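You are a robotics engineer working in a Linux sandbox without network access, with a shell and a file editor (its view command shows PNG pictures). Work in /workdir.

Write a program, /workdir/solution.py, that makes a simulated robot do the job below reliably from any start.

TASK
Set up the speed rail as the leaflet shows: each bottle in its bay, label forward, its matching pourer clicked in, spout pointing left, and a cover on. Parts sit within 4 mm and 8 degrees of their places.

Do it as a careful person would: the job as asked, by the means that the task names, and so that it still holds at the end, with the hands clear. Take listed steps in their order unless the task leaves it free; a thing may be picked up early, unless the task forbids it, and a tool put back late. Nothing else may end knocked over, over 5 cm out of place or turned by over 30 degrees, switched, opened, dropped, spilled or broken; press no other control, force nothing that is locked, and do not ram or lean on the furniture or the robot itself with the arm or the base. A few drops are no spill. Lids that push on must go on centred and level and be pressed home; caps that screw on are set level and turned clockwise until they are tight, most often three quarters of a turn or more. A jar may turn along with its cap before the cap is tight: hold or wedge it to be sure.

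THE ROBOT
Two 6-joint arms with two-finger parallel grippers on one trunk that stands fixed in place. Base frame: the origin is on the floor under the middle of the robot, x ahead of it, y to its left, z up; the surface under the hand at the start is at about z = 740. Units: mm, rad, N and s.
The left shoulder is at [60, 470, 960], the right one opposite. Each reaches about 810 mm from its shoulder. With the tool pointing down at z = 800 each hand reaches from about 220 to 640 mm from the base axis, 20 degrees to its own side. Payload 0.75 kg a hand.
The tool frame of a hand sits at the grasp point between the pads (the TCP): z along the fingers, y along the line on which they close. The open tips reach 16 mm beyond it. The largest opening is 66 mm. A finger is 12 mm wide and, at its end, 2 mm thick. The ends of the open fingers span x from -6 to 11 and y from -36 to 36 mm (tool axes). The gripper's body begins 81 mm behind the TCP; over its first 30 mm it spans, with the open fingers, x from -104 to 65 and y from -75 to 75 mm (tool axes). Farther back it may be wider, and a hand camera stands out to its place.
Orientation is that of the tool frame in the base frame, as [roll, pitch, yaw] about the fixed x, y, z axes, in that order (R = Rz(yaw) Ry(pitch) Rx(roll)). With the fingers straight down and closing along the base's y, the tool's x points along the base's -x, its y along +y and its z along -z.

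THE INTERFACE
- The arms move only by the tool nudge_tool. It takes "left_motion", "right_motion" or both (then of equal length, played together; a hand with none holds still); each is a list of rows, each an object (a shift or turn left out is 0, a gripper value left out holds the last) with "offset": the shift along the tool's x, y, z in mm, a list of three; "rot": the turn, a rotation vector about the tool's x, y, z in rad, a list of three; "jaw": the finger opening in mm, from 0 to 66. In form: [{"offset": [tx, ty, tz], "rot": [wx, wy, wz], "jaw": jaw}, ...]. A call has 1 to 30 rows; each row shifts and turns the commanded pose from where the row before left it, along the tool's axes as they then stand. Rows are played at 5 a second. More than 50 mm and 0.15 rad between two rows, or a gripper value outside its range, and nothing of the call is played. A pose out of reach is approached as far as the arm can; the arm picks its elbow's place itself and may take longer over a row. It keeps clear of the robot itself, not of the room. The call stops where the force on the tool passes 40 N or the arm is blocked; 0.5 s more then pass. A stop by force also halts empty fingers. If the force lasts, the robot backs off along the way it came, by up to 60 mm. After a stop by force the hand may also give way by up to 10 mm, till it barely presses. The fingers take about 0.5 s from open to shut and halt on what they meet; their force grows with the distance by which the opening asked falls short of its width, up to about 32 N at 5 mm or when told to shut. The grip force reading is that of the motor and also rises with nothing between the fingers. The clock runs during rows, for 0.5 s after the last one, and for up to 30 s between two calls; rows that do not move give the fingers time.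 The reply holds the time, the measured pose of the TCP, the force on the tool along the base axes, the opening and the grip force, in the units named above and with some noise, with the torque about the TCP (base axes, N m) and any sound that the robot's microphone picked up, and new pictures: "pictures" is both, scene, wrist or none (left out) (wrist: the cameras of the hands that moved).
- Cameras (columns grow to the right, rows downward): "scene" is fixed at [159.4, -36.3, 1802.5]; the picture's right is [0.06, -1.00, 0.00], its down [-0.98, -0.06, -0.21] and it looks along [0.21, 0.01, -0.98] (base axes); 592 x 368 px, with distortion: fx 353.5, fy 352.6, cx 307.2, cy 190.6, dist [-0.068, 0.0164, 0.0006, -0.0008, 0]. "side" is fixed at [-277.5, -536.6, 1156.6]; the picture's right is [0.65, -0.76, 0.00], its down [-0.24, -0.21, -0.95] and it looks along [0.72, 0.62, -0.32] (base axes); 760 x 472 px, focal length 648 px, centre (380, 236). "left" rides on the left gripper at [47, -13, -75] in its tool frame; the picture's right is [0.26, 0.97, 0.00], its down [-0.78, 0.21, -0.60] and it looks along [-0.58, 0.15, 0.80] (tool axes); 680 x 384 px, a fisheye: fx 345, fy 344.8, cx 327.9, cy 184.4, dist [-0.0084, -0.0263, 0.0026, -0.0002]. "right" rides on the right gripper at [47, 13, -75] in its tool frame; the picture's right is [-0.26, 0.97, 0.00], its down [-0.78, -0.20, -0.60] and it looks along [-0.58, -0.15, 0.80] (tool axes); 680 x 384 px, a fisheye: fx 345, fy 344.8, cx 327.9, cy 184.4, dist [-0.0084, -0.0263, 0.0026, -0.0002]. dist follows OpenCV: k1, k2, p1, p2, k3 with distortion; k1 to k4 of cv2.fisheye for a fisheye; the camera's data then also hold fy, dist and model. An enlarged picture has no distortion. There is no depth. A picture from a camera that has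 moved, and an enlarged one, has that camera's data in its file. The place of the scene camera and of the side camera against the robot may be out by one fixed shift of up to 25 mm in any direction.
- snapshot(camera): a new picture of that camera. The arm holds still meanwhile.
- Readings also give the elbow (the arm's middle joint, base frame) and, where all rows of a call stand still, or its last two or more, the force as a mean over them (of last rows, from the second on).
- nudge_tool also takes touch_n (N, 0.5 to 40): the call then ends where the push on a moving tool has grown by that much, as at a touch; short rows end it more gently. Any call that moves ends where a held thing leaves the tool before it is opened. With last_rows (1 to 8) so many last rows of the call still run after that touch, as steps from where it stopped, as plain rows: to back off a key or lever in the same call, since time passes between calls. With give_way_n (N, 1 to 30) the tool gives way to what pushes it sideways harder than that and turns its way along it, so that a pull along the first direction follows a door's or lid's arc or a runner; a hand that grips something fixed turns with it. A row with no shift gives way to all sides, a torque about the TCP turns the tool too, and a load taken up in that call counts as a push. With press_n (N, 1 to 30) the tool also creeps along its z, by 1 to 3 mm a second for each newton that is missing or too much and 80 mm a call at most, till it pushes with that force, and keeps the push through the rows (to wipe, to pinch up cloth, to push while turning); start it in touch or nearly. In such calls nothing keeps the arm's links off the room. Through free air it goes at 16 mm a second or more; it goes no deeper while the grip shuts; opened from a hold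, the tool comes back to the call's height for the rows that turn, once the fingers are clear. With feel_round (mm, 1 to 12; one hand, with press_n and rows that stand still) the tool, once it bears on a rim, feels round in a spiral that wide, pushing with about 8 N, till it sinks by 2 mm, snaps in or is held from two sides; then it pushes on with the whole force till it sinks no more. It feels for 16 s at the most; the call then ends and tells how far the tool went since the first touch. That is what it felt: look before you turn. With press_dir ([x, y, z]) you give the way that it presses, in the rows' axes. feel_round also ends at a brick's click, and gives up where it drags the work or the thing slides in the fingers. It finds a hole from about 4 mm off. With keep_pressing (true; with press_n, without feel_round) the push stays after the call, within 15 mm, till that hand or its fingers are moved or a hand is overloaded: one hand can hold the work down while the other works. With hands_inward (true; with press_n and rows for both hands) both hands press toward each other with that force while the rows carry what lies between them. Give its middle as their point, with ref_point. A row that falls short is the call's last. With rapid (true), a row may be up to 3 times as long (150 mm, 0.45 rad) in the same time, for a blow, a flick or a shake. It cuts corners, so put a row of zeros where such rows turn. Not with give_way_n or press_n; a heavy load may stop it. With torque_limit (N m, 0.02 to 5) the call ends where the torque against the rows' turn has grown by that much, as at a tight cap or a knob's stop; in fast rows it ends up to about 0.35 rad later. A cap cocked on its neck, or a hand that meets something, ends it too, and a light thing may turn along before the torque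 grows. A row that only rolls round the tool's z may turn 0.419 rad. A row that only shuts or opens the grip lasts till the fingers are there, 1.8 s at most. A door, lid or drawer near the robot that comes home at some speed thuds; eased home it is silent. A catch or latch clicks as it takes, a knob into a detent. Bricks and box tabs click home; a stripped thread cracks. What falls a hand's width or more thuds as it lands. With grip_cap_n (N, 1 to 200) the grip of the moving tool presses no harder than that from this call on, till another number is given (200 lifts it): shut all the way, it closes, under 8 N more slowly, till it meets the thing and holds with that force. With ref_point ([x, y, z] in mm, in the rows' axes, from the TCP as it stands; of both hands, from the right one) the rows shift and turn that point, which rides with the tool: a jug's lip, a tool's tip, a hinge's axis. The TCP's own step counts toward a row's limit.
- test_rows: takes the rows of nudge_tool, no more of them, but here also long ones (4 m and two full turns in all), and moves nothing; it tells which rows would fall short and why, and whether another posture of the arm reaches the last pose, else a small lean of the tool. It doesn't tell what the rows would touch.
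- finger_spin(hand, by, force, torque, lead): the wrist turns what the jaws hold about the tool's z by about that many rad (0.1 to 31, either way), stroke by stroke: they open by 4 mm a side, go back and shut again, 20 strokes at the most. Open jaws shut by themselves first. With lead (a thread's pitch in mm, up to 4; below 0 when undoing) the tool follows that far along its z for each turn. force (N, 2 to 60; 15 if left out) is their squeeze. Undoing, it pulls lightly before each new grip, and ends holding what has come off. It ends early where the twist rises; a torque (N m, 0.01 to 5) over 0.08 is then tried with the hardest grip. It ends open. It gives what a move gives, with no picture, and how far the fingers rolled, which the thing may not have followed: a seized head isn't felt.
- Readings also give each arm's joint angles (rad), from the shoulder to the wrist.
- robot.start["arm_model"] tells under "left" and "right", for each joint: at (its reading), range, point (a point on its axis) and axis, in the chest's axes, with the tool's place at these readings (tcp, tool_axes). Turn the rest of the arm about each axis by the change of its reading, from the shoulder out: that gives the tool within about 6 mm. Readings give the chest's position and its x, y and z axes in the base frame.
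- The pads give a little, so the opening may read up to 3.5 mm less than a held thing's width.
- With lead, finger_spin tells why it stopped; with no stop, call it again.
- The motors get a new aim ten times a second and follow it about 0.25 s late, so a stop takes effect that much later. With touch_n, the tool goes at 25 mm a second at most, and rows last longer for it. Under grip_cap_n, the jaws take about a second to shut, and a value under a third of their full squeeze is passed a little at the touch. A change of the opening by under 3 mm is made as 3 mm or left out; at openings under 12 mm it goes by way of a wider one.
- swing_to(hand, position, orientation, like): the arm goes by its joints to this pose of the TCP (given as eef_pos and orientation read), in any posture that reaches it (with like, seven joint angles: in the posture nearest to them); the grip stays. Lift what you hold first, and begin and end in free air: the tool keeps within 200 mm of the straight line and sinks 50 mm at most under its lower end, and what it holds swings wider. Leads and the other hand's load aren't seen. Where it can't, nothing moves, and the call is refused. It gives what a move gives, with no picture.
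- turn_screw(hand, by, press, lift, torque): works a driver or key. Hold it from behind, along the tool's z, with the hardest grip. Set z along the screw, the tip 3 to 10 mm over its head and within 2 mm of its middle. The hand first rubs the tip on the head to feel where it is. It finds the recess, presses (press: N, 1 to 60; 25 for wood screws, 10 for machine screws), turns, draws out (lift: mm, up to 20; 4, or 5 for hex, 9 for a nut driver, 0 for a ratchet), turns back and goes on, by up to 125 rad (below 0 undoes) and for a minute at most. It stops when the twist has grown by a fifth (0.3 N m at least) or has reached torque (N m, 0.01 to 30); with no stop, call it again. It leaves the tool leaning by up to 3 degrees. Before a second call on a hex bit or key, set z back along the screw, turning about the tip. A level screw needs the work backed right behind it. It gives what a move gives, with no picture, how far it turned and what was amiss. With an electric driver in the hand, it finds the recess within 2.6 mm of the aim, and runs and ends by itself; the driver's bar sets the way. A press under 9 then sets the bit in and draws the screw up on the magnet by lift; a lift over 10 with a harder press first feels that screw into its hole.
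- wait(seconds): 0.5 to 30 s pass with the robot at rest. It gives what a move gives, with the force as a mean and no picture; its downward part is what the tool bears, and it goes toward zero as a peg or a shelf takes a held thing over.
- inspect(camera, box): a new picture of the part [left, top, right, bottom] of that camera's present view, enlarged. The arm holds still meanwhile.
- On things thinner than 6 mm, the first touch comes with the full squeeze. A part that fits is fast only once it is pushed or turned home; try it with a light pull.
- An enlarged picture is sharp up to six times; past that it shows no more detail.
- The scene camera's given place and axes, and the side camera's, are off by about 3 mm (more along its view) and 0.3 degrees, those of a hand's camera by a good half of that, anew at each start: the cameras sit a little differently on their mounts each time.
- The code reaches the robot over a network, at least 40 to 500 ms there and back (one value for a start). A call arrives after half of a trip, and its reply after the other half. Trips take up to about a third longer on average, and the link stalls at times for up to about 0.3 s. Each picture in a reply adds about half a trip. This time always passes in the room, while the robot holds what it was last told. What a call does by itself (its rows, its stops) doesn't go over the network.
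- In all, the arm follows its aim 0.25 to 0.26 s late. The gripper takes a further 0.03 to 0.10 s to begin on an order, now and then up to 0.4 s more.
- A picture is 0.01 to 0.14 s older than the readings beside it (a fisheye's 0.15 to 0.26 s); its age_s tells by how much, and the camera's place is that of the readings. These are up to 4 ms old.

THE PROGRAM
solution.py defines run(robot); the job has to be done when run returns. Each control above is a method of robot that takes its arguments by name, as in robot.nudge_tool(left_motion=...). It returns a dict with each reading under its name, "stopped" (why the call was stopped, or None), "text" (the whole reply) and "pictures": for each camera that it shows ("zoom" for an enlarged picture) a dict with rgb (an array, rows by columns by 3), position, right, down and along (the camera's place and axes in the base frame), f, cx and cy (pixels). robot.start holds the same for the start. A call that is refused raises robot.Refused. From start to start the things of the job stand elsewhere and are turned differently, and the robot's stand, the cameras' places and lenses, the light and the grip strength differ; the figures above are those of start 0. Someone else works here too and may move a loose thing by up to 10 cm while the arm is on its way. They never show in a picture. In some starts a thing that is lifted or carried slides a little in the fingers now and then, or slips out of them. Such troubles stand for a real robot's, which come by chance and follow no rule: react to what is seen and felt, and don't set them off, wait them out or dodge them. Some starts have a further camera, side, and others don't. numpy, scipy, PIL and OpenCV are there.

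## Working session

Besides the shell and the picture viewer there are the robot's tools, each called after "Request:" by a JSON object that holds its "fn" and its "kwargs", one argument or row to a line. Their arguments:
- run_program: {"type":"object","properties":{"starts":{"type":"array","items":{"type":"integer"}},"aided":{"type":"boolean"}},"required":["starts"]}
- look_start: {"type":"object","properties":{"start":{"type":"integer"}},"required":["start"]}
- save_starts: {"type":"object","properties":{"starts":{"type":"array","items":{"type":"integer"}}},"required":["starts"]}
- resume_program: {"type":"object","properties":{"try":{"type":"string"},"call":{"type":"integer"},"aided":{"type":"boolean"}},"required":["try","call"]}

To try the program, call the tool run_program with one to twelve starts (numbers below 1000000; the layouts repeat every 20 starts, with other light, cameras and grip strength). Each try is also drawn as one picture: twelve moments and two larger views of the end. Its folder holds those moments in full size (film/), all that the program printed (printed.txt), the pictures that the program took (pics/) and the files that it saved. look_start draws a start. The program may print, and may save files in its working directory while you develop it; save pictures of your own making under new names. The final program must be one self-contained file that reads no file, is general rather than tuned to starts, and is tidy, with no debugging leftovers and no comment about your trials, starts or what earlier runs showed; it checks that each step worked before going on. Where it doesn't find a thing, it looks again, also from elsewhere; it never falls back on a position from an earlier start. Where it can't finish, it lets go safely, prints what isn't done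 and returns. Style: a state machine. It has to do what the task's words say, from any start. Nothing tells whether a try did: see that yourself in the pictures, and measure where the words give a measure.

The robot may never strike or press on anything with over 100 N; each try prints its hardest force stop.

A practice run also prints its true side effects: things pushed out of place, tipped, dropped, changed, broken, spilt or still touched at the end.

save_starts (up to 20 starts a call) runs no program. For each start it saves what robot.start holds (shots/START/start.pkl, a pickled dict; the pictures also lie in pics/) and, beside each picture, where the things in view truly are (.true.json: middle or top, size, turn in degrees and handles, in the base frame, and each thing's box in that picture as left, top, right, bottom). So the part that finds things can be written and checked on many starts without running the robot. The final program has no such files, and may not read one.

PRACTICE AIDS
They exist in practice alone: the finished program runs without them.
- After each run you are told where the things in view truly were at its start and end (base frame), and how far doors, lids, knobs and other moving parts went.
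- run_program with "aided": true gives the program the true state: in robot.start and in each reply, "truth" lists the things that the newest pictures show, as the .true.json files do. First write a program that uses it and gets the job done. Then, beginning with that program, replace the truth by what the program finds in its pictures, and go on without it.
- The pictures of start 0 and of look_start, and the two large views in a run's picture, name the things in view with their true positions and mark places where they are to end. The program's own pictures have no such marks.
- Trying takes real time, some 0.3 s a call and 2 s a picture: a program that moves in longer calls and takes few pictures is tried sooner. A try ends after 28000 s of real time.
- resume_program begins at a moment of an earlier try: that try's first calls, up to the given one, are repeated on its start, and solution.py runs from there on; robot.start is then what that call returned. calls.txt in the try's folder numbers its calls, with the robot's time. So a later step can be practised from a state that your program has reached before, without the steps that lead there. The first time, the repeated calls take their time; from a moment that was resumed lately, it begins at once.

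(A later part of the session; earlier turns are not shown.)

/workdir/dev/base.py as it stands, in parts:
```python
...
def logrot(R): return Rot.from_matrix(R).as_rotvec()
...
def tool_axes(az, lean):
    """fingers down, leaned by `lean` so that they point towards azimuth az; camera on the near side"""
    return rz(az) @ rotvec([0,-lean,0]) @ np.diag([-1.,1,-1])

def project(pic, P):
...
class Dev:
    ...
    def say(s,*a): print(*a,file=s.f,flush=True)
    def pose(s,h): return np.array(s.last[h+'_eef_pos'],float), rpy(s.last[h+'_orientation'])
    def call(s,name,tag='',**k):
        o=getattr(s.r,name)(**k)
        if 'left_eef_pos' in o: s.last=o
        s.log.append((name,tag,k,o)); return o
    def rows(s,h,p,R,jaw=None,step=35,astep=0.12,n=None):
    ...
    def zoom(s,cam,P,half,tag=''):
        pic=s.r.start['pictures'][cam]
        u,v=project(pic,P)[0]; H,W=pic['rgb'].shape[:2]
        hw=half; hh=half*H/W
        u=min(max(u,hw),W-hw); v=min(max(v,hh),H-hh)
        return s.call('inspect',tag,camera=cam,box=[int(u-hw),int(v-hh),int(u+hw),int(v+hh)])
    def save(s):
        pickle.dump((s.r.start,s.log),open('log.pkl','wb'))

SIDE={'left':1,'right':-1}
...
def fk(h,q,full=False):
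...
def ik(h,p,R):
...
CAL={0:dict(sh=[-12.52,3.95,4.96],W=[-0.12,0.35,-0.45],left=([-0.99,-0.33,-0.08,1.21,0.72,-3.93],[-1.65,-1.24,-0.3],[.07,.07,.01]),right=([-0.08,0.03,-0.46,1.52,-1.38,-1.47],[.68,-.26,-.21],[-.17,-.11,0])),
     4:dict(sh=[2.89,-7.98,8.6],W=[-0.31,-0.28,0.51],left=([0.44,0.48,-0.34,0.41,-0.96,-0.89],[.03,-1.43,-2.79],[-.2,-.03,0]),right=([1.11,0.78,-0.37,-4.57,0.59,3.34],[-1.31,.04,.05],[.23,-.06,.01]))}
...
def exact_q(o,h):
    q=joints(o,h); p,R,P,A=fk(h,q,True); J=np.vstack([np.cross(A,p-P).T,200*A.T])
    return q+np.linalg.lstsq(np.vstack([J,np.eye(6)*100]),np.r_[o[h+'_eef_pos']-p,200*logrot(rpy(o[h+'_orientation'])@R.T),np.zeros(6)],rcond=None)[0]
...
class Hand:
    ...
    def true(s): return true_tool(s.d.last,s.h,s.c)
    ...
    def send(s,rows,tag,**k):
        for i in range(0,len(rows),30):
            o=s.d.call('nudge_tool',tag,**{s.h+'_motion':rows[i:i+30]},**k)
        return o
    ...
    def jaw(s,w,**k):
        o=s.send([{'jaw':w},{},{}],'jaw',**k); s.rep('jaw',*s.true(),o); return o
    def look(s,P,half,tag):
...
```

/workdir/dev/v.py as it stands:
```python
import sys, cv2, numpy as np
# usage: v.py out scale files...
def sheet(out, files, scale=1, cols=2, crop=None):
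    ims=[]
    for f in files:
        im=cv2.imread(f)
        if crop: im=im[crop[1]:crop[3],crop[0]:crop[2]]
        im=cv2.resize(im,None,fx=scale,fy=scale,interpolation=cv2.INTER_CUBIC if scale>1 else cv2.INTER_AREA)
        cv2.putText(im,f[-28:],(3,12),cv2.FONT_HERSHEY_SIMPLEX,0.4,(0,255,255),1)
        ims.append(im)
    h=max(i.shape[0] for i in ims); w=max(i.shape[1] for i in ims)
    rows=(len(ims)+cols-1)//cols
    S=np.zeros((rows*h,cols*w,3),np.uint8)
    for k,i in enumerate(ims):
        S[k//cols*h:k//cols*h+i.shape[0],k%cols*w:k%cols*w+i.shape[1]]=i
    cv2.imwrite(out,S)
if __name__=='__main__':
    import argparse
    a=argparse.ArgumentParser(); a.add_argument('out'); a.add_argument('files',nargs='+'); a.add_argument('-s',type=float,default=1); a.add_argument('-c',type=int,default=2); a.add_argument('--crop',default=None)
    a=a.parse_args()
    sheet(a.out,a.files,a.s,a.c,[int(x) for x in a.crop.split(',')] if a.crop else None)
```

Request:
{"fn": "run_program", "kwargs": {
  "starts": [0,4],
  "aided": true
}}

```text
start 0: the program ran to its end; ended at 138 s after 130 calls; force stops 0; side effects: none; picture: runs/010_start0/film.png
truly, at the start (base frame, mm): gin batch bottle middle [605.0, -235.0, 820.0], turned -22.0 degrees; dust cover middle [318.0, 90.0, 771.0], turned 146.0 degrees; rum batch bottle middle [412.0, 362.0, 820.0], turned 23.0 degrees; dust cover middle [365.0, 7.0, 771.0], turned 121.0 degrees; lime batch bottle middle [356.0, -255.0, 820.0], turned -109.0 degrees; dust cover middle [250.0, -121.0, 771.0], turned 132.0 degrees; syrup batch bottle middle [514.0, 360.0, 820.0], turned -89.0 degrees; dust cover middle [228.0, -62.0, 771.0], turned -92.0 degrees; berry batch bottle middle [285.0,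 402.0, 820.0], turned 71.0 degrees; dust cover middle [271.0, -252.0, 771.0], turned -16.0 degrees; blue pourer middle [220.0, 125.0, 789.0], turned -60.0 degrees; red pourer middle [221.0, 21.0, 789.0], turned -140.0 degrees; green pourer middle [219.0, 229.0, 789.0], turned -15.0 degrees; yellow pourer middle [220.0, 177.0, 789.0], turned -90.0 degrees; purple pourer middle [220.0, 73.0, 789.0], turned -110.0 degrees; pourer block middle [220.0, 125.0, 756.0], turned -90.0 degrees
truly, at the end (base frame, mm): gin batch bottle middle [605.0, -235.0, 820.0], turned -22.0 degrees; dust cover middle [318.0, 90.0, 771.0], turned 146.0 degrees; rum batch bottle middle [412.0, 362.0, 820.0], turned 23.0 degrees; dust cover middle [365.0, 7.0, 771.0], turned 121.0 degrees; lime batch bottle middle [356.0, -255.0, 820.0], turned -109.0 degrees; dust cover middle [250.0, -121.0, 771.0], turned 132.0 degrees; syrup batch bottle middle [514.0, 360.0, 820.0], turned -89.0 degrees; dust cover middle [228.0, -62.0, 771.0], turned -92.0 degrees; berry batch bottle middle [285.0, 402.0, 820.0], turned 71.0 degrees; dust cover middle [271.0, -252.0, 771.0], turned -16.0 degrees; blue pourer middle [220.0, 125.0, 789.0], turned -60.0 degrees; red pourer middle [221.0, 21.0, 789.0], turned -140.0 degrees; green pourer middle [219.0, 229.0, 789.0], turned -15.0 degrees; yellow pourer middle [220.0, 177.0, 789.0], turned -90.0 degrees; purple pourer middle [220.0, 73.0, 789.0], turned -110.0 degrees; silver collar middle [345.0, 480.0, 750.0], turned 90.0 degrees

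start 4: the program ran to its end; ended at 137 s after 130 calls; force stops 0; side effects: none; picture: runs/010_start4/film.png
truly, at the start (base frame, mm): gin batch bottle middle [610.0, -226.0, 820.0], turned -145.0 degrees; dust cover middle [436.0, 47.0, 771.0], turned 86.0 degrees; rum batch bottle middle [461.0, 434.0, 820.0], turned 100.0 degrees; dust cover middle [397.0, -52.0, 771.0], turned -167.0 degrees; lime batch bottle middle [445.0, -242.0, 820.0], turned 157.0 degrees; dust cover middle [309.0, 5.0, 771.0], turned 89.0 degrees; syrup batch bottle middle [622.0, 440.0, 820.0], turned 167.0 degrees; dust cover middle [490.0, -171.0, 771.0], turned 99.0 degrees; berry batch bottle middle [365.0, 423.0, 820.0], turned 14.0 degrees; dust cover middle [400.0, -116.0, 771.0], turned 117.0 degrees; blue pourer middle [351.0, 197.0, 789.0], turned -55.0 degrees; red pourer middle [360.0, 93.0, 789.0], turned -135.0 degrees; green pourer middle [341.0, 300.0, 789.0], turned -10.0 degrees; yellow pourer middle [346.0, 249.0, 789.0], turned -85.0 degrees; purple pourer middle [356.0, 145.0, 789.0], turned -105.0 degrees; pourer block middle [351.0, 197.0, 756.0], turned -85.0 degrees
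truly, at the end (base frame, mm): gin batch bottle middle [610.0, -226.0, 820.0], turned -145.0 degrees; dust cover middle [436.0, 47.0, 771.0], turned 86.0 degrees; rum batch bottle middle [461.0, 434.0, 820.0], turned 100.0 degrees; dust cover middle [397.0, -52.0, 771.0], turned -167.0 degrees; lime batch bottle middle [445.0, -242.0, 820.0], turned 157.0 degrees; dust cover middle [309.0, 5.0, 771.0], turned 89.0 degrees; syrup batch bottle middle [622.0, 440.0, 820.0], turned 167.0 degrees; dust cover middle [490.0, -171.0, 771.0], turned 99.0 degrees; berry batch bottle middle [365.0, 423.0, 820.0], turned 14.0 degrees; dust cover middle [400.0, -116.0, 771.0], turned 117.0 degrees; blue pourer middle [351.0, 197.0, 789.0], turned -55.0 degrees; red pourer middle [360.0, 93.0, 789.0], turned -135.0 degrees; green pourer middle [341.0, 300.0, 789.0], turned -10.0 degrees; yellow pourer middle [346.0, 249.0, 789.0], turned -85.0 degrees; purple pourer middle [356.0, 145.0, 789.0], turned -105.0 degrees; pourer block middle [351.0, 197.0, 756.0], turned -85.0 degrees
```

```bash
cd /workdir; cat dev/plot.py; cat > dev/t.py <<'E'
import sys; sys.path.insert(0,'dev')
from base import *
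for s in (0,4):
    res=pickle.load(open(f'runs/010_start{s}/res.pkl','rb'))
    print('start',s)
    for i,(qc,qm,F) in enumerate(res):
        if s==0 and i<43 or i%43 in (0,1,15,29,30,33,36,42): print(i,np.degrees(qc[0]-res[i//43*43][0][0]).round(2),np.degrees(qc-qm),F)
E
python dev/t.py
```

```text
import numpy as np, cv2
COL=[(200,0,0),(0,0,220),(0,150,0),(200,0,200),(0,150,200),(0,0,0)]
def plot(series,title='',W=300,H=220,line=False):
    im=np.full((H,W,3),255,np.uint8)
    X=np.concatenate([np.asarray(s[0],float) for s in series]); Y=np.concatenate([np.asarray(s[1],float) for s in series])
    x0,x1,y0,y1=X.min(),X.max()+1e-9,Y.min(),Y.max()+1e-9
    f=lambda x,y:(int(38+(x-x0)/(x1-x0)*(W-45)),int(H-16-(y-y0)/(y1-y0)*(H-34)))
    if x0<0<x1: cv2.line(im,f(0,y0),f(0,y1),(190,)*3)
    if y0<0<y1: cv2.line(im,f(x0,0),f(x1,0),(190,)*3)
    for k,(xs,ys) in enumerate(series):
        P=[f(x,y) for x,y in zip(xs,ys)]
        for p in P: cv2.circle(im,p,2,COL[k%6],-1)
        if line: cv2.polylines(im,[np.array(P)],False,COL[k%6])
    for t,p in ((title,(40,11)),(f'{y1:.3g}',(0,22)),(f'{y0:.3g}',(0,H-16)),(f'{x0:.3g}',(36,H-3)),(f'{x1:.3g}',(W-40,H-3))): cv2.putText(im,t,p,0,.38,(0,0,0))
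    return im
def grid(ims,cols,out='/workdir/dev/a.png',rgb=False):
    h=max(i.shape[0] for i in ims); w=max(i.shape[1] for i in ims); rows=(len(ims)+cols-1)//cols
    S=np.zeros((rows*h,cols*w,3),np.uint8)
    for k,i in enumerate(ims): S[k//cols*h:k//cols*h+i.shape[0],k%cols*w:k%cols*w+i.shape[1]]=i if i.ndim==3 else i[...,None]
    cv2.imwrite(out,S[...,::-1] if rgb else S)
start 0
0 0.0 [ 0.07 -0.45  0.66 -0.12 -0.8  -0.1 ] [4.7, -3.7, 1.4]
1 -4.0 [-0.04 -1.4  -0.45 -0.34 -0.14 -0.21] [2.8, -1.8, -2.5]
2 -3.7 [ 0.3  -1.04 -0.05 -0.11  0.25  0.05] [8.5, -5.9, 2.7]
3 -3.4 [ 0.21 -0.7   0.24 -0.04  0.24 -0.04] [5.7, -4.2, 1.7]
4 -3.1 [ 0.36 -0.38  0.22 -0.27  0.35  0.07] [5.3, -2.3, 1.4]
5 -2.8 [ 0.34 -0.06  0.38 -0.29  0.13  0.17] [2.4, -1.6, 2.0]
6 -2.5 [ 0.15  0.25  0.13 -0.22  0.37  0.05] [1.6, -0.6, 2.2]
7 -2.2 [ 0.14  0.49  0.26 -0.07  0.25  0.04] [0.1, -0.1, 2.1]
8 -1.9 [ 0.35  0.31  0.36 -0.17  0.02  0.25] [-2.2, 1.5, 1.1]
9 -1.6 [0.11 0.3  0.48 0.01 0.07 0.03] [0.0, 0.8, 2.3]
10 -1.3 [ 0.3   0.44  0.24 -0.    0.29  0.28] [-0.5, 0.7, 1.3]
11 -1.0 [0.21 0.54 0.16 0.07 0.33 0.18] [1.0, -0.2, 1.9]
12 -0.7 [ 0.25  0.39  0.4  -0.11  0.05  0.22] [0.0, 0.6, 1.8]
13 -0.4 [ 0.34  0.4   0.48 -0.04  0.02  0.31] [-2.3, 2.1, 1.9]
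14 -0.1 [ 0.35  0.41  0.56 -0.06  0.06  0.34] [-0.3, 0.4, 1.9]
15 0.2 [0.42 0.42 0.46 0.07 0.08 0.41] [-1.0, 0.8, 1.1]
16 -0.1 [ 0.13 -0.01  0.16 -0.27 -0.33  0.12] [-2.4, 1.4, 0.1]
17 -0.4 [ 0.08 -0.29  0.26 -0.42 -0.54  0.07] [-4.0, 3.2, -3.5]
18 -0.7 [ 0.21 -0.58  0.01 -0.63 -0.43  0.24] [3.4, -3.6, -1.1]
19 -1.0 [ 0.26 -0.81 -0.36 -0.65 -0.4   0.22] [4.0, -3.3, -1.0]
20 -1.3 [-0.01 -0.91 -0.62 -0.24 -0.33 -0.09] [3.0, -3.4, -2.2]
21 -1.6 [ 0.16 -0.84 -0.36 -0.58 -0.1   0.06] [0.5, -1.3, -3.9]
22 -1.9 [-0.04 -1.02 -0.47 -0.29 -0.17 -0.15] [2.5, -2.3, -3.5]
23 -2.2 [-0.06 -0.99 -0.48 -0.37 -0.27 -0.23] [1.5, -1.3, -2.4]
24 -2.5 [-0.06 -0.81 -0.49 -0.48 -0.19 -0.23] [3.0, -2.4, -3.1]
25 -2.8 [-0.15 -0.93 -0.37 -0.31 -0.41 -0.25] [2.6, -1.6, -3.3]
26 -3.1 [ 0.08 -0.75 -0.52 -0.52 -0.29 -0.08] [2.2, -1.7, -2.9]
27 -3.4 [ 0.04 -0.97 -0.4  -0.36 -0.49 -0.15] [1.3, -2.3, -3.4]
28 -3.7 [ 0.08 -0.92 -0.28 -0.54 -0.51 -0.25] [1.8, -1.5, -3.6]
29 -4.0 [ 0.05 -0.71 -0.42 -0.42 -0.14  0.13] [6.3, -4.3, -0.7]
30 -1.0 [-0.01  1.   -0.22  0.08  0.27 -0.07] [-0.1, 0.7, 2.1]
31 -0.7 [ 0.08  0.93 -0.05  0.1   0.19  0.01] [-0.1, 0.9, 2.0]
32 -0.4 [0.08 0.85 0.02 0.03 0.12 0.03] [0.5, 1.4, 1.2]
33 -3.4 [-0.23 -1.06  0.02 -0.6  -0.5  -0.17] [3.3, -2.9, -2.7]
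34 -3.4 [-0.25 -1.04  0.09 -0.41 -0.51 -0.11] [1.9, -1.7, -3.3]
35 -3.4 [-0.24 -1.03  0.15 -0.41 -0.55 -0.19] [2.5, -1.2, -2.6]
36 -3.4 [-0.24 -0.99  0.16 -0.36 -0.52 -0.19] [5.2, -3.1, -0.3]
37 -3.25 [-0.1  -0.83  0.32 -0.26 -0.33 -0.04] [6.4, -4.5, 0.8]
38 -3.1 [ 0.05 -0.67  0.44 -0.14 -0.24  0.11] [3.9, -2.3, -0.8]
39 -2.95 [ 0.2  -0.48  0.46 -0.32 -0.17  0.28] [4.9, -3.7, 1.1]
40 -2.8 [ 0.33 -0.32 -0.06 -0.23  0.1   0.36] [6.4, -4.0, 1.7]
41 -2.65 [ 0.38 -0.13  0.06 -0.34  0.15  0.34] [1.1, 0.1, -0.9]
42 -2.5 [ 0.21 -0.03  0.25 -0.22  0.01  0.22] [-1.4, 1.9, -1.3]
43 0.0 [ 0.1   0.34 -0.16 -0.1  -0.52 -0.12] [-6.8, 6.4, -1.2]
44 -4.0 [-0.26 -1.28 -0.2   0.11 -0.79 -0.59] [2.9, -3.4, -2.1]
58 0.2 [ 0.24  0.58  0.14 -0.1   0.07  0.2 ] [0.7, 0.0, 1.7]
72 -4.0 [ 0.13 -1.41  0.15 -0.53 -0.64  0.36] [2.8, -3.8, -1.9]
73 -1.0 [ 0.27  0.07  0.75 -0.22 -0.    0.5 ] [0.3, -0.3, 2.7]
76 -3.4 [ 0.23 -1.43 -0.13 -0.88 -0.69  0.38] [2.9, -2.3, -2.2]
79 -3.4 [ 0.25 -1.35  0.03 -0.7  -0.63  0.5 ] [2.8, -1.9, -2.8]
85 -2.5 [ 0.26 -0.29  0.49  0.   -0.13  0.23] [1.5, -0.7, 0.7]
86 0.0 [ 0.39 -0.59  0.54 -0.06  0.58  0.84] [4.6, -6.4, -1.5]
87 -4.0 [ 0.3  -0.18 -0.34 -0.87 -0.45  0.55] [1.0, -0.9, -3.3]
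101 0.2 [-0.3   0.74  0.11  0.17  0.35 -0.37] [1.2, 0.0, 2.0]
115 -4.0 [-0.03 -0.36 -0.28 -0.45 -0.45 -0.07] [-0.4, -2.0, -3.0]
116 -1.0 [ 0.38  1.03  0.37 -0.19 -0.13  0.61] [1.6, 0.8, 1.8]
119 -3.4 [-0.34 -0.29 -0.06 -0.61 -0.86 -0.05] [1.0, -1.4, -4.3]
122 -3.4 [-0.33 -0.21  0.01 -0.41 -0.62 -0.01] [0.6, -2.0, -3.0]
128 -2.5 [-0.11  0.69  0.22  0.12 -0.08 -0.28] [0.9, -1.1, 2.1]
start 4
0 0.0 [ 0.03  0.06  0.23 -0.11 -1.04 -0.02] [-7.5, 5.4, -1.4]
1 -4.0 [-0.02 -1.11 -0.25 -0.52 -0.66  0.03] [2.5, -1.7, -3.1]
15 0.2 [ 0.33  0.05  0.7  -0.09 -0.18  0.59] [-2.2, 2.5, -0.7]
29 -4.0 [-0.08 -1.17 -0.16 -0.53 -0.7   0.07] [2.7, -2.4, -3.8]
30 -1.0 [ 0.1   0.24  0.77  0.11 -0.09  0.26] [-0.2, -0.5, 1.5]
33 -3.4 [-0.13 -1.49  0.19 -0.41 -0.64 -0.01] [2.2, -1.7, -3.1]
36 -3.4 [-0.12 -1.36  0.28 -0.45 -0.55  0.02] [2.3, -1.7, -2.8]
42 -2.5 [ 0.15 -0.3   0.12 -0.1   0.06  0.06] [7.0, -5.6, 2.8]
43 0.0 [ 0.1   0.45 -0.23  0.01 -0.91 -0.16] [-8.7, 7.7, -1.6]
44 -4.0 [-0.19 -1.14 -0.17 -0.17 -1.13 -0.24] [1.8, -1.7, -3.3]
58 0.2 [-0.04  0.24  0.84  0.31 -0.4  -0.14] [0.2, 0.6, 3.5]
72 -4.0 [-0.02 -1.36  0.11 -0.52 -0.77  0.2 ] [5.4, -4.8, -0.9]
73 -1.0 [ 0.12  0.55  0.35  0.02 -0.15  0.38] [0.6, -0.4, 2.5]
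76 -3.4 [-0.02 -1.19 -0.22 -0.32 -0.87 -0.01] [2.5, -1.5, -3.0]
79 -3.4 [-0.02 -1.11 -0.09 -0.19 -0.87 -0.05] [2.1, -1.6, -3.4]
85 -2.5 [ 0.13 -0.13  0.36 -0.04 -0.32  0.03] [-3.7, 3.2, -1.7]
86 0.0 [-0.31 -0.35  0.35  0.14  0.21  0.02] [4.7, -5.4, -1.1]
87 -4.0 [-0.2  -0.38 -0.37 -0.43 -0.42 -0.26] [0.5, -2.0, -3.6]
101 0.2 [0.22 0.53 0.42 0.05 0.29 0.08] [0.6, 0.3, 2.5]
115 -4.0 [-0.2  -0.46 -0.34 -0.53 -0.3   0.2 ] [0.9, -1.7, -4.1]
116 -1.0 [ 0.08  0.34  0.61  0.12  0.35 -0.05] [0.2, 0.2, 1.6]
119 -3.4 [-0.21 -0.52 -0.12 -0.26 -0.6  -0.15] [-0.3, -1.8, -3.7]
122 -3.4 [-0.11 -0.45 -0.01 -0.3  -0.49  0.04] [0.6, -1.6, -2.5]
128 -2.5 [ 0.03  0.54  0.17 -0.05  0.01  0.2 ] [2.6, -0.4, 2.1]
```

```bash
cd /workdir; python dev/v.py dev/a.png runs/008_start0/pics/{054,059,064,079,109,114,121,133,148}_zoom.png -s 0.7 -c 3
```

```text
(no output)
```

View /workdir/dev/a.png

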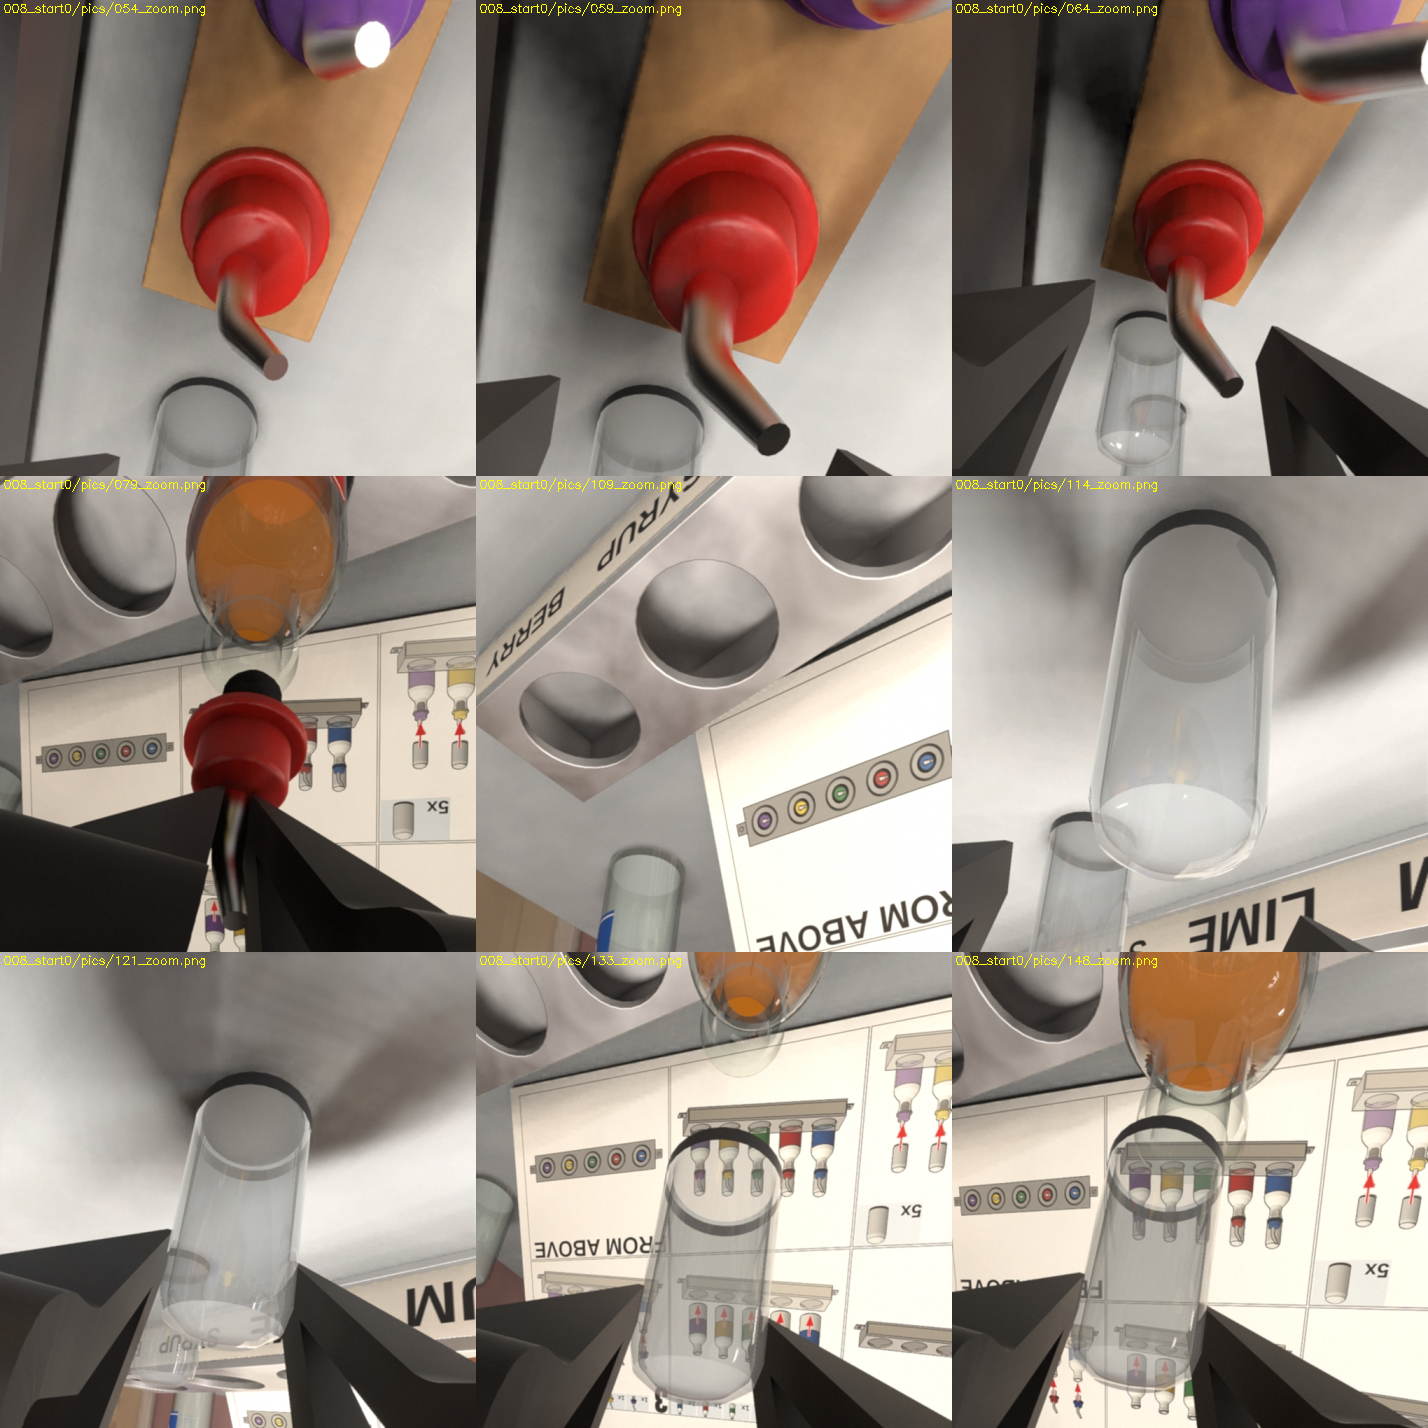

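```bash
cd /workdir; cat > dev/arm0.py <<'E'
KP=np.array([43,265,227,10.4,37,10.4])
Z=np.array([0,0,1.]); rad=math.radians
def jac(h,q,at):
    p,R,P,A=fk(h,q,True); return np.vstack([np.cross(A,at-P).T,A.T])
class Hand2(Hand):
    def __init__(s,d,h,c):
        super().__init__(d,h,c); s.lag=np.zeros(6)
    def q(s): return exact_q(s.d.last,s.h)+s.off
    def anchor(s):
        p,R=s.d.pose(s.h); o=s.d.call('swing_to',hand=s.h,position=list(p),orientation=s.d.last[s.h+'_orientation'],like=s.d.last[s.h+'_joint angles'])
        s.d.cmd[s.h]=(p,R); s.d.say('anchor',s.d.pose(s.h)[0]-p,o['text'][-200:])
    def notes(s,o): return [l for l in o['text'].split('\n') if not l.startswith(('left_','right_','chest','time','left joints','right joints'))]
    def rep(s,tag,p,R,o):
        P,Q=s.true(); h=s.h
        s.d.say(tag,'err',P-p,np.degrees(logrot(Q@R.T)),'lag',np.degrees(s.lag),'F',o[h+'_contact_force'],'w',o[h+'_gripper_width'],o[h+'_grasp_force'],'t',o['time_s'],s.notes(o) or '')
    def go(s,p,R,jaw=None,step=35,tag='',settle=0,extra=0,**k):
        p=np.asarray(p,float); q=ik(s.h,p,R)
        for i in range(settle+1):
            if i:
                P,Q=s.true()
                if np.abs(P-p).max()<0.7: break
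                s.lag=np.clip(s.lag+q-s.q(),-.03,.03)
            o=s.send(s.d.rows(s.h,*fk(s.h,q-s.off+s.lag+extra),jaw,step),tag,**k); s.rep(tag if not i else '  settle',p,R,o)
            if o['stopped'] or 'out of reach' in o['text']: s.d.cmd[s.h]=s.d.pose(s.h); raise RuntimeError(o['text'])
        return o
    def truth(s,P):
        o=s.d.call('snapshot',camera='side')
        s.d.say('   truth',[(t['name'],t['centre'],t['yaw'],t['tilt']) for t in o.get('truth',[]) if np.linalg.norm((np.array(t['centre'])-P)[:2])<40])
E
cat > dev/e9.py <<'E'
def run(robot):
    d=Dev(robot); H=Hand2(d,'left',CAL[0])
    o=d.call('snapshot',camera='left'); robot.start['pictures']=dict(o['pictures']); robot.start['pictures']['side']=d.call('snapshot',camera='side')['pictures']['side'];robot.start['pictures']['scene']=d.call('snapshot',camera='scene')['pictures']['scene']
    try:
        H.anchor()
        G=np.array([3,0,10.]); lean=rad(35)
        b=np.array([222.5,23,784.]); R=tool_axes(rad(-125),lean); p=b-R@G
        H.go([300,100,1030],R,jaw=40)
        H.go(p-R[:,2]*90,R,tag='far'); H.look(b,80,'pourer')
        H.go(p-R[:,2]*40,R,tag='pre',settle=2); H.look(b,110,'pourer')
        H.go(p,R,tag='at',step=10,settle=3); H.look(b+Z*8,150,'pourer')
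        H.jaw(0); H.look(b+Z*8,150,'pourer')
        H.lag*=0
        H.go(p+Z*20,R,step=3,tag='lift'); H.go(p+Z*45,R,step=5,tag='lift'); H.look(b+Z*45,150,'held')
        H.go(p+Z*190,R,step=30,tag='lift')
        m=np.array([463,126.5,904+12.]); R2=tool_axes(rad(-75),lean); p2=m-R2@G
        H.go(p2+Z*60,R2,step=25,tag='over')
        H.go(p2+Z*36,R2,step=8,tag='low',settle=4); H.look(m+Z*20,170,'held'); d.zoom('side',m+Z*10,63,'side')
    finally: d.save()
E
cat dev/base.py dev/arm0.py dev/e9.py > solution.py
```

```text
(no output)
```

Request:
{"fn": "resume_program", "kwargs": {
  "try": "007_start0",
  "call": 39,
  "aided": true
}}

```text
start 0: the program crashed; ended at 61 s after 13 calls; force stops 1, the hardest at 40 N; side effects: rail pourer berry is still touched; picture: runs/011_start0/film.png
truly, at the start (base frame, mm): gin batch bottle middle [605.0, -235.0, 820.0], turned -22.0 degrees; dust cover middle [318.0, 90.0, 771.0], turned 146.0 degrees; rum batch bottle middle [412.0, 362.0, 820.0], turned 23.0 degrees; dust cover middle [365.0, 7.0, 771.0], turned 121.0 degrees; lime batch bottle middle [356.0, -255.0, 820.0], turned -109.0 degrees; dust cover middle [250.0, -121.0, 771.0], turned 132.0 degrees; syrup batch bottle middle [514.0, 360.0, 820.0], turned -89.0 degrees; dust cover middle [228.0, -62.0, 771.0], turned -92.0 degrees; berry batch bottle middle [285.0, 402.0, 820.0], turned 71.0 degrees; dust cover middle [271.0, -252.0, 771.0], turned -16.0 degrees; blue pourer middle [220.0, 125.0, 789.0], turned -60.0 degrees; red pourer middle [221.0, 21.0, 789.0], turned -140.0 degrees; green pourer middle [219.0, 229.0, 789.0], turned -15.0 degrees; yellow pourer middle [220.0, 177.0, 789.0], turned -90.0 degrees; purple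 pourer middle [220.0, 73.0, 789.0], turned -110.0 degrees; pourer block middle [220.0, 125.0, 756.0], turned -90.0 degrees
truly, at the end (base frame, mm): gin batch bottle middle [605.0, -235.0, 820.0], turned -22.0 degrees; dust cover middle [318.0, 90.0, 771.0], turned 146.0 degrees; rum batch bottle middle [461.0, 124.0, 824.0], turned -91.0 degrees; dust cover middle [365.0, 7.0, 771.0], turned 121.0 degrees; lime batch bottle middle [356.0, -255.0, 820.0], turned -109.0 degrees; dust cover middle [250.0, -121.0, 771.0], turned 132.0 degrees; syrup batch bottle middle [514.0, 360.0, 820.0], turned -89.0 degrees; dust cover middle [228.0, -62.0, 771.0], turned -92.0 degrees; berry batch bottle middle [285.0, 402.0, 820.0], turned 71.0 degrees; dust cover middle [271.0, -252.0, 771.0], turned -16.0 degrees; blue pourer middle [220.0, 124.0, 789.0], turned -60.0 degrees; red pourer middle [221.0, 20.0, 789.0], turned -140.0 degrees; green pourer middle [219.0, 228.0, 789.0], turned -15.0 degrees; yellow pourer middle [220.0, 176.0, 789.0], turned -90.0 degrees; purple pourer middle [222.0, 66.0, 791.0], turned -107.0 degrees; pourer block middle [220.0, 124.0, 756.0], turned -90.0 degrees
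Traceback (most recent call last):
  File "solution.py", line 207, in run
    H.go(p,R,tag='at',step=10,settle=3); H.look(b+Z*8,150,'pourer')
    ~~~~^^^^^^^^^^^^^^^^^^^^^^^^^^^^^^^
  File "solution.py", line 192, in go
    if o['stopped'] or 'out of reach' in o['text']: s.d.cmd[s.h]=s.d.pose(s.h); raise RuntimeError(o['text'])
                                                                                ^^^^^^^^^^^^^^^^^^^^^^^^^^^^^
RuntimeError: time_s: 61.1
left_eef_pos: [225.4, 17.4, 808.4]
left_orientation: [-3.119, 0.618, 1.044]
left_contact_force: [-0.5, 1.3, 5.2]
left_ft_torque: [0.35, -0.25, 0.09]
left_gripper_width: 39.8
left_grasp_force: 0.7
left_joint angles: [1.002, 0.557, 0.0, 1.799, 0.915, 0.724, -1.794]
left_elbow: [172.9, 293.9, 1183.0]
right_eef_pos: [200.1, -619.8, 1097.8]
right_orientation: [3.121, 0.007, -3.142]
right_contact_force: [0.3, 0.5, 0.1]
right_ft_torque: [-0.02, -0.02, -0.04]
right_gripper_width: 65.9
right_grasp_force: 0.1
right_joint angles: [-0.838, -0.492, 0.0, 1.913, 0.019, 1.733, -0.836]
right_elbow: [-0.1, -403.9, 1252.9]
left joints allow a turn about the tool's z of: [1.222, -4.887]
chest position: [-0.0, 0.1, 960.0]
chest axes: [[1.0, 0.0, 0.0001], [0.0, 1.0, 0.0], [-0.0001, 0.0, 1.0]]
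stops so far: 1, the hardest at 40 N
stopped in row 2 (left hand): the force on the tool passed its limit at 40 N (the readings are from after the stop); the commanded pose is now the measured one
```

```bash
cd /workdir; cut -c1-330 runs/011_start0/out.txt; ls runs/011_start0/pics; python dev/v.py dev/a.png runs/011_start0/pics/*_zoom.png -s 0.8 -c 2
```

```text
anchor [-0.4  0.8 -2.7] t_joint angles: [-0.838, -0.492, 0.0, 1.913, 0.019, 1.733, -0.836]
right_elbow: [-0.1, -403.9, 1252.9]
chest position: [0.1, 0.1, 960.0]
chest axes: [[1.0, 0.0, 0.0], [0.0, 1.0, 0.0], [0.0, 0.0, 1.0]]
 err [ 0.89  3.5  -6.81] [0.77 0.48 0.25] lag [0. 0. 0. 0. 0. 0.] F [-7.0, 5.7, -2.5] w 39.6 0.2 t 52.5 
far err [1.97 2.24 0.59] [ 0.52  0.42 -0.16] lag [0. 0. 0. 0. 0. 0.] F [0.7, -1.6, 2.9] w 39.6 0.1 t 54.2 
   look pourer [('red pourer', [221.0, 21.0, 789.0], -140.0, 0)]
pre err [-1.39  4.05 -1.43] [ 0.96  0.88 -0.05] lag [0. 0. 0. 0. 0. 0.] F [-4.2, 4.6, 3.4] w 39.6 0.3 t 55.8 
  settle err [ 1.59 -0.88 -1.78] [-0.21 -0.36  0.13] lag [ 0.24 -0.08 -0.09  0.72 -0.97 -0.9 ] F [-1.5, 2.3, 2.3] w 39.6 0.0 t 56.8 
  settle err [ 0.42 -1.09 -1.6 ] [-0.12 -0.19  0.16] lag [ 0.27 -0.35 -0.03  0.46 -0.45 -0.44] F [-0.8, 0.1, 0.0] w 39.6 0.0 t 57.7 
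   look pourer [('red pourer', [221.0, 21.0, 789.0], -140.0, 0)]
at err [ 5.87 -3.58 17.59] [-1.4   0.4   2.14] lag [ 0.27 -0.35 -0.03  0.46 -0.45 -0.44] F [-2.6, 12.3, 28.0] w 40.3 2.2 t 59.8 
  settle err [ 6.67 -7.92 19.54] [-1.69  0.27  2.31] lag [ 0.86  1.71 -0.1  -0.32 -0.85 -1.72] F [-0.5, 1.3, 5.2] w 39.8 0.7 t 61.1 ['stops so far: 1, the hardest at 40 N', 'stopped in row 2 (left hand): the force on the tool passed its limit at 40 N (the readings are from after the stop); the commanded pose is now the measured 
049_left.json
049_left.png
050_side.json
050_side.png
051_scene.json
051_scene.png
056_zoom.json
056_zoom.png
060_zoom.json
060_zoom.png
```

View /workdir/dev/a.png

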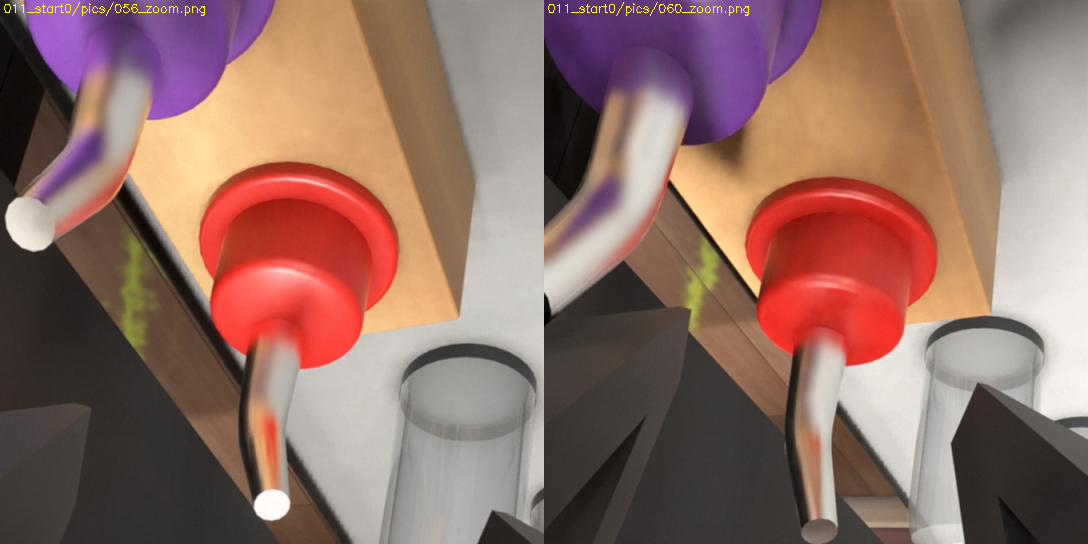

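```bash
cd /workdir; cat > dev/t.py <<'E'
import json,glob,collections,numpy as np
C=collections.defaultdict(list)
for s in range(20):
    T={}
    for f in glob.glob(f'shots/{s}/pics/*.true.json'):
        for t in json.load(open(f))['things']: T[(t['name'],tuple(t['centre']))]=t
    P=[t for t in T.values() if 'pourer' in t['name'] and 'block' not in t['name']]; V=[t for t in T.values() if t['name']=='dust cover']; B=[t for t in T.values() if 'batch' in t['name']]
    blk=[t for t in T.values() if t['name']=='pourer block']
    print(s,len(B),len(P),len(V),'blk',blk[0]['centre'][:2],blk[0]['yaw'],'minx pourer',min(t['centre'][0] for t in P),'cover',min(t['centre'][0] for t in V))
    for t in T.values():
        if not any(k in t['name'] for k in ('pourer','dust cover','batch')):
            d=min(np.hypot(*(np.array(t['centre'])-b['centre'])[:2]) for b in B)
            C[t['name']].append((s,t['centre'][:2],t['size'],t['foot_top_z'],round(d)))
for k,v in C.items(): print(k,len(v),v[0][2:4],'min dist to bottle',min(x[4] for x in v),[x[1] for x in v[:3]])
E
python dev/t.py
```

```text
0 5 5 5 blk [220.0, 125.0] -90.0 minx pourer 219.0 cover 228.0
1 5 5 5 blk [363.0, 49.0] -86.0 minx pourer 356.0 cover 327.0
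2 5 5 5 blk [286.0, 127.0] -85.0 minx pourer 276.0 cover 268.0
3 5 5 5 blk [236.0, 238.0] -91.0 minx pourer 234.0 cover 228.0
4 5 5 5 blk [351.0, 197.0] -85.0 minx pourer 341.0 cover 309.0
5 5 5 5 blk [392.0, 9.0] -96.0 minx pourer 382.0 cover 266.0
6 5 5 5 blk [315.0, 160.0] -96.0 minx pourer 305.0 cover 231.0
7 5 5 5 blk [239.0, 183.0] -94.0 minx pourer 231.0 cover 286.0
8 5 5 5 blk [290.0, 82.0] -75.0 minx pourer 264.0 cover 231.0
9 5 5 5 blk [322.0, 130.0] -67.0 minx pourer 282.0 cover 266.0
10 5 5 5 blk [325.0, 162.0] -99.0 minx pourer 310.0 cover 231.0
11 5 5 5 blk [290.0, 210.0] -81.0 minx pourer 274.0 cover 257.0
12 5 5 5 blk [231.0, -10.0] -88.0 minx pourer 227.0 cover 228.0
13 5 5 5 blk [393.0, 205.0] -107.0 minx pourer 363.0 cover 347.0
14 5 5 5 blk [356.0, 85.0] -114.0 minx pourer 313.0 cover 317.0
15 5 5 5 blk [292.0, 82.0] -85.0 minx pourer 283.0 cover 279.0
16 5 5 5 blk [328.0, 47.0] -86.0 minx pourer 321.0 cover 347.0
17 5 5 5 blk [293.0, 137.0] -81.0 minx pourer 277.0 cover 260.0
18 5 5 5 blk [316.0, 35.0] -93.0 minx pourer 311.0 cover 342.0
19 5 5 5 blk [368.0, 241.0] -115.0 minx pourer 324.0 cover 274.0
```

```bash
cd /workdir; python dev/v.py dev/b.png shots/{0,1,2,3,4,5,6,7,8,9,10,11}/pics/000_scene.png -s 1 -c 3
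```

```text
(no output)
```

View /workdir/dev/b.png

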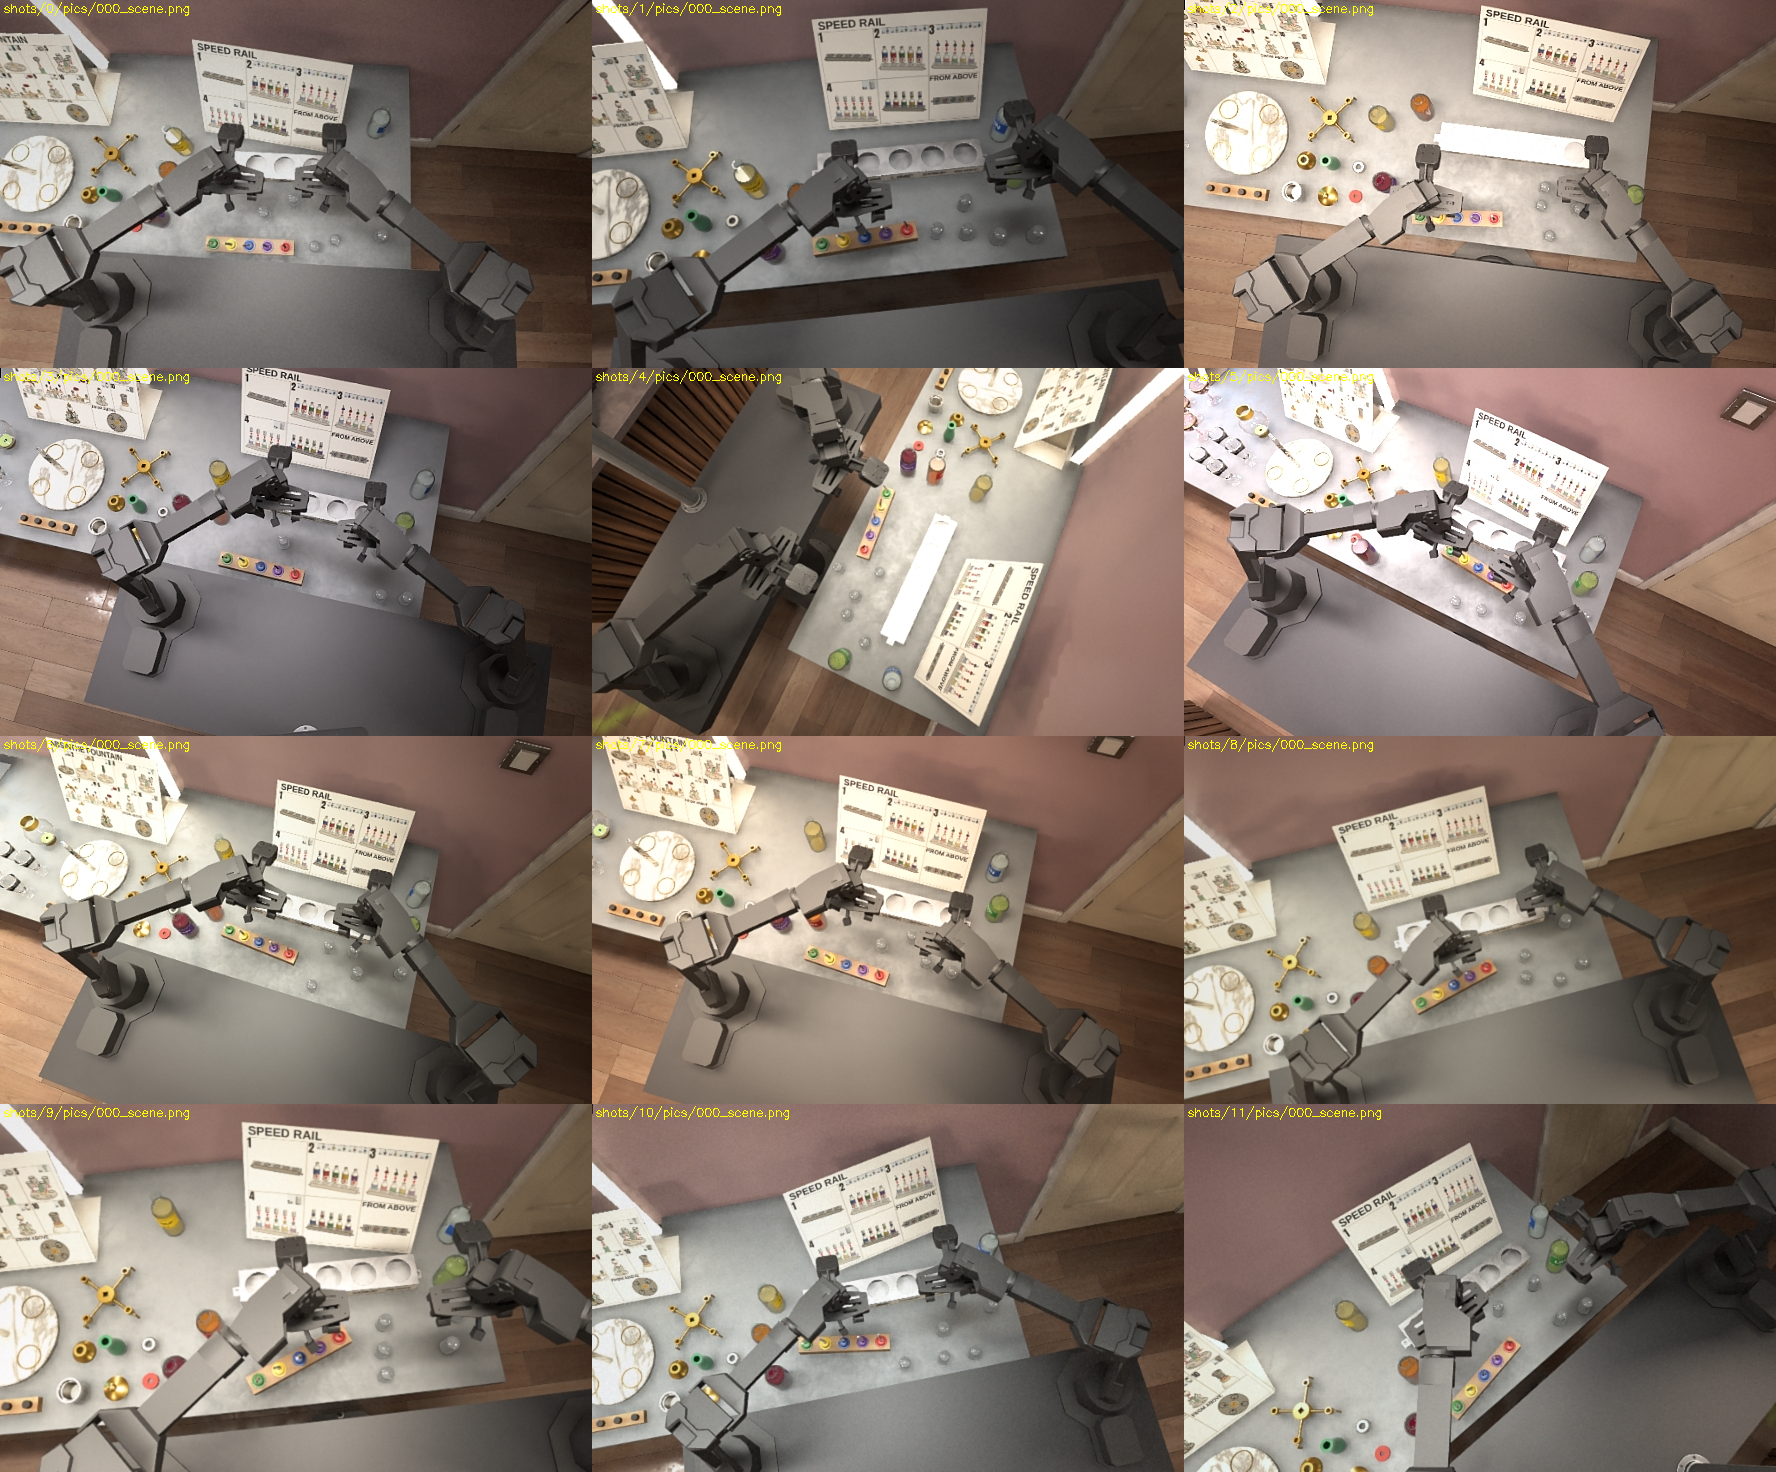

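```bash
cd /workdir; cat > dev/e10.py <<'E'
def run(robot):
    d=Dev(robot)
    try:
        R=tool_axes(0,0)
        for h in ('left','right'):
            s=SIDE[h]; d.go(h,[330,s*330,1120],R); d.go(h,[170,s*700,1120],tool_axes(s*1.1,0))
        pic=d.call('snapshot',camera='scene')['pictures']['scene']; H,W=pic['rgb'].shape[:2]
        for x in (300,450,620):
            for y in (-280,-30,220,470):
                u,v=project(pic,[x,y,790])[0]; s=pic['f']/np.linalg.norm(pic['position']-[x,y,790])
                hh=170*s; hw=hh*W/H
                u=min(max(u,hw),W-hw); v=min(max(v,hh),H-hh)
                d.call('inspect',camera='scene',box=[int(u-hw),int(v-hh),int(u+hw),int(v+hh)])
    finally: d.save()
E
cat dev/base.py dev/e10.py > solution.py
```

```text
(no output)
```

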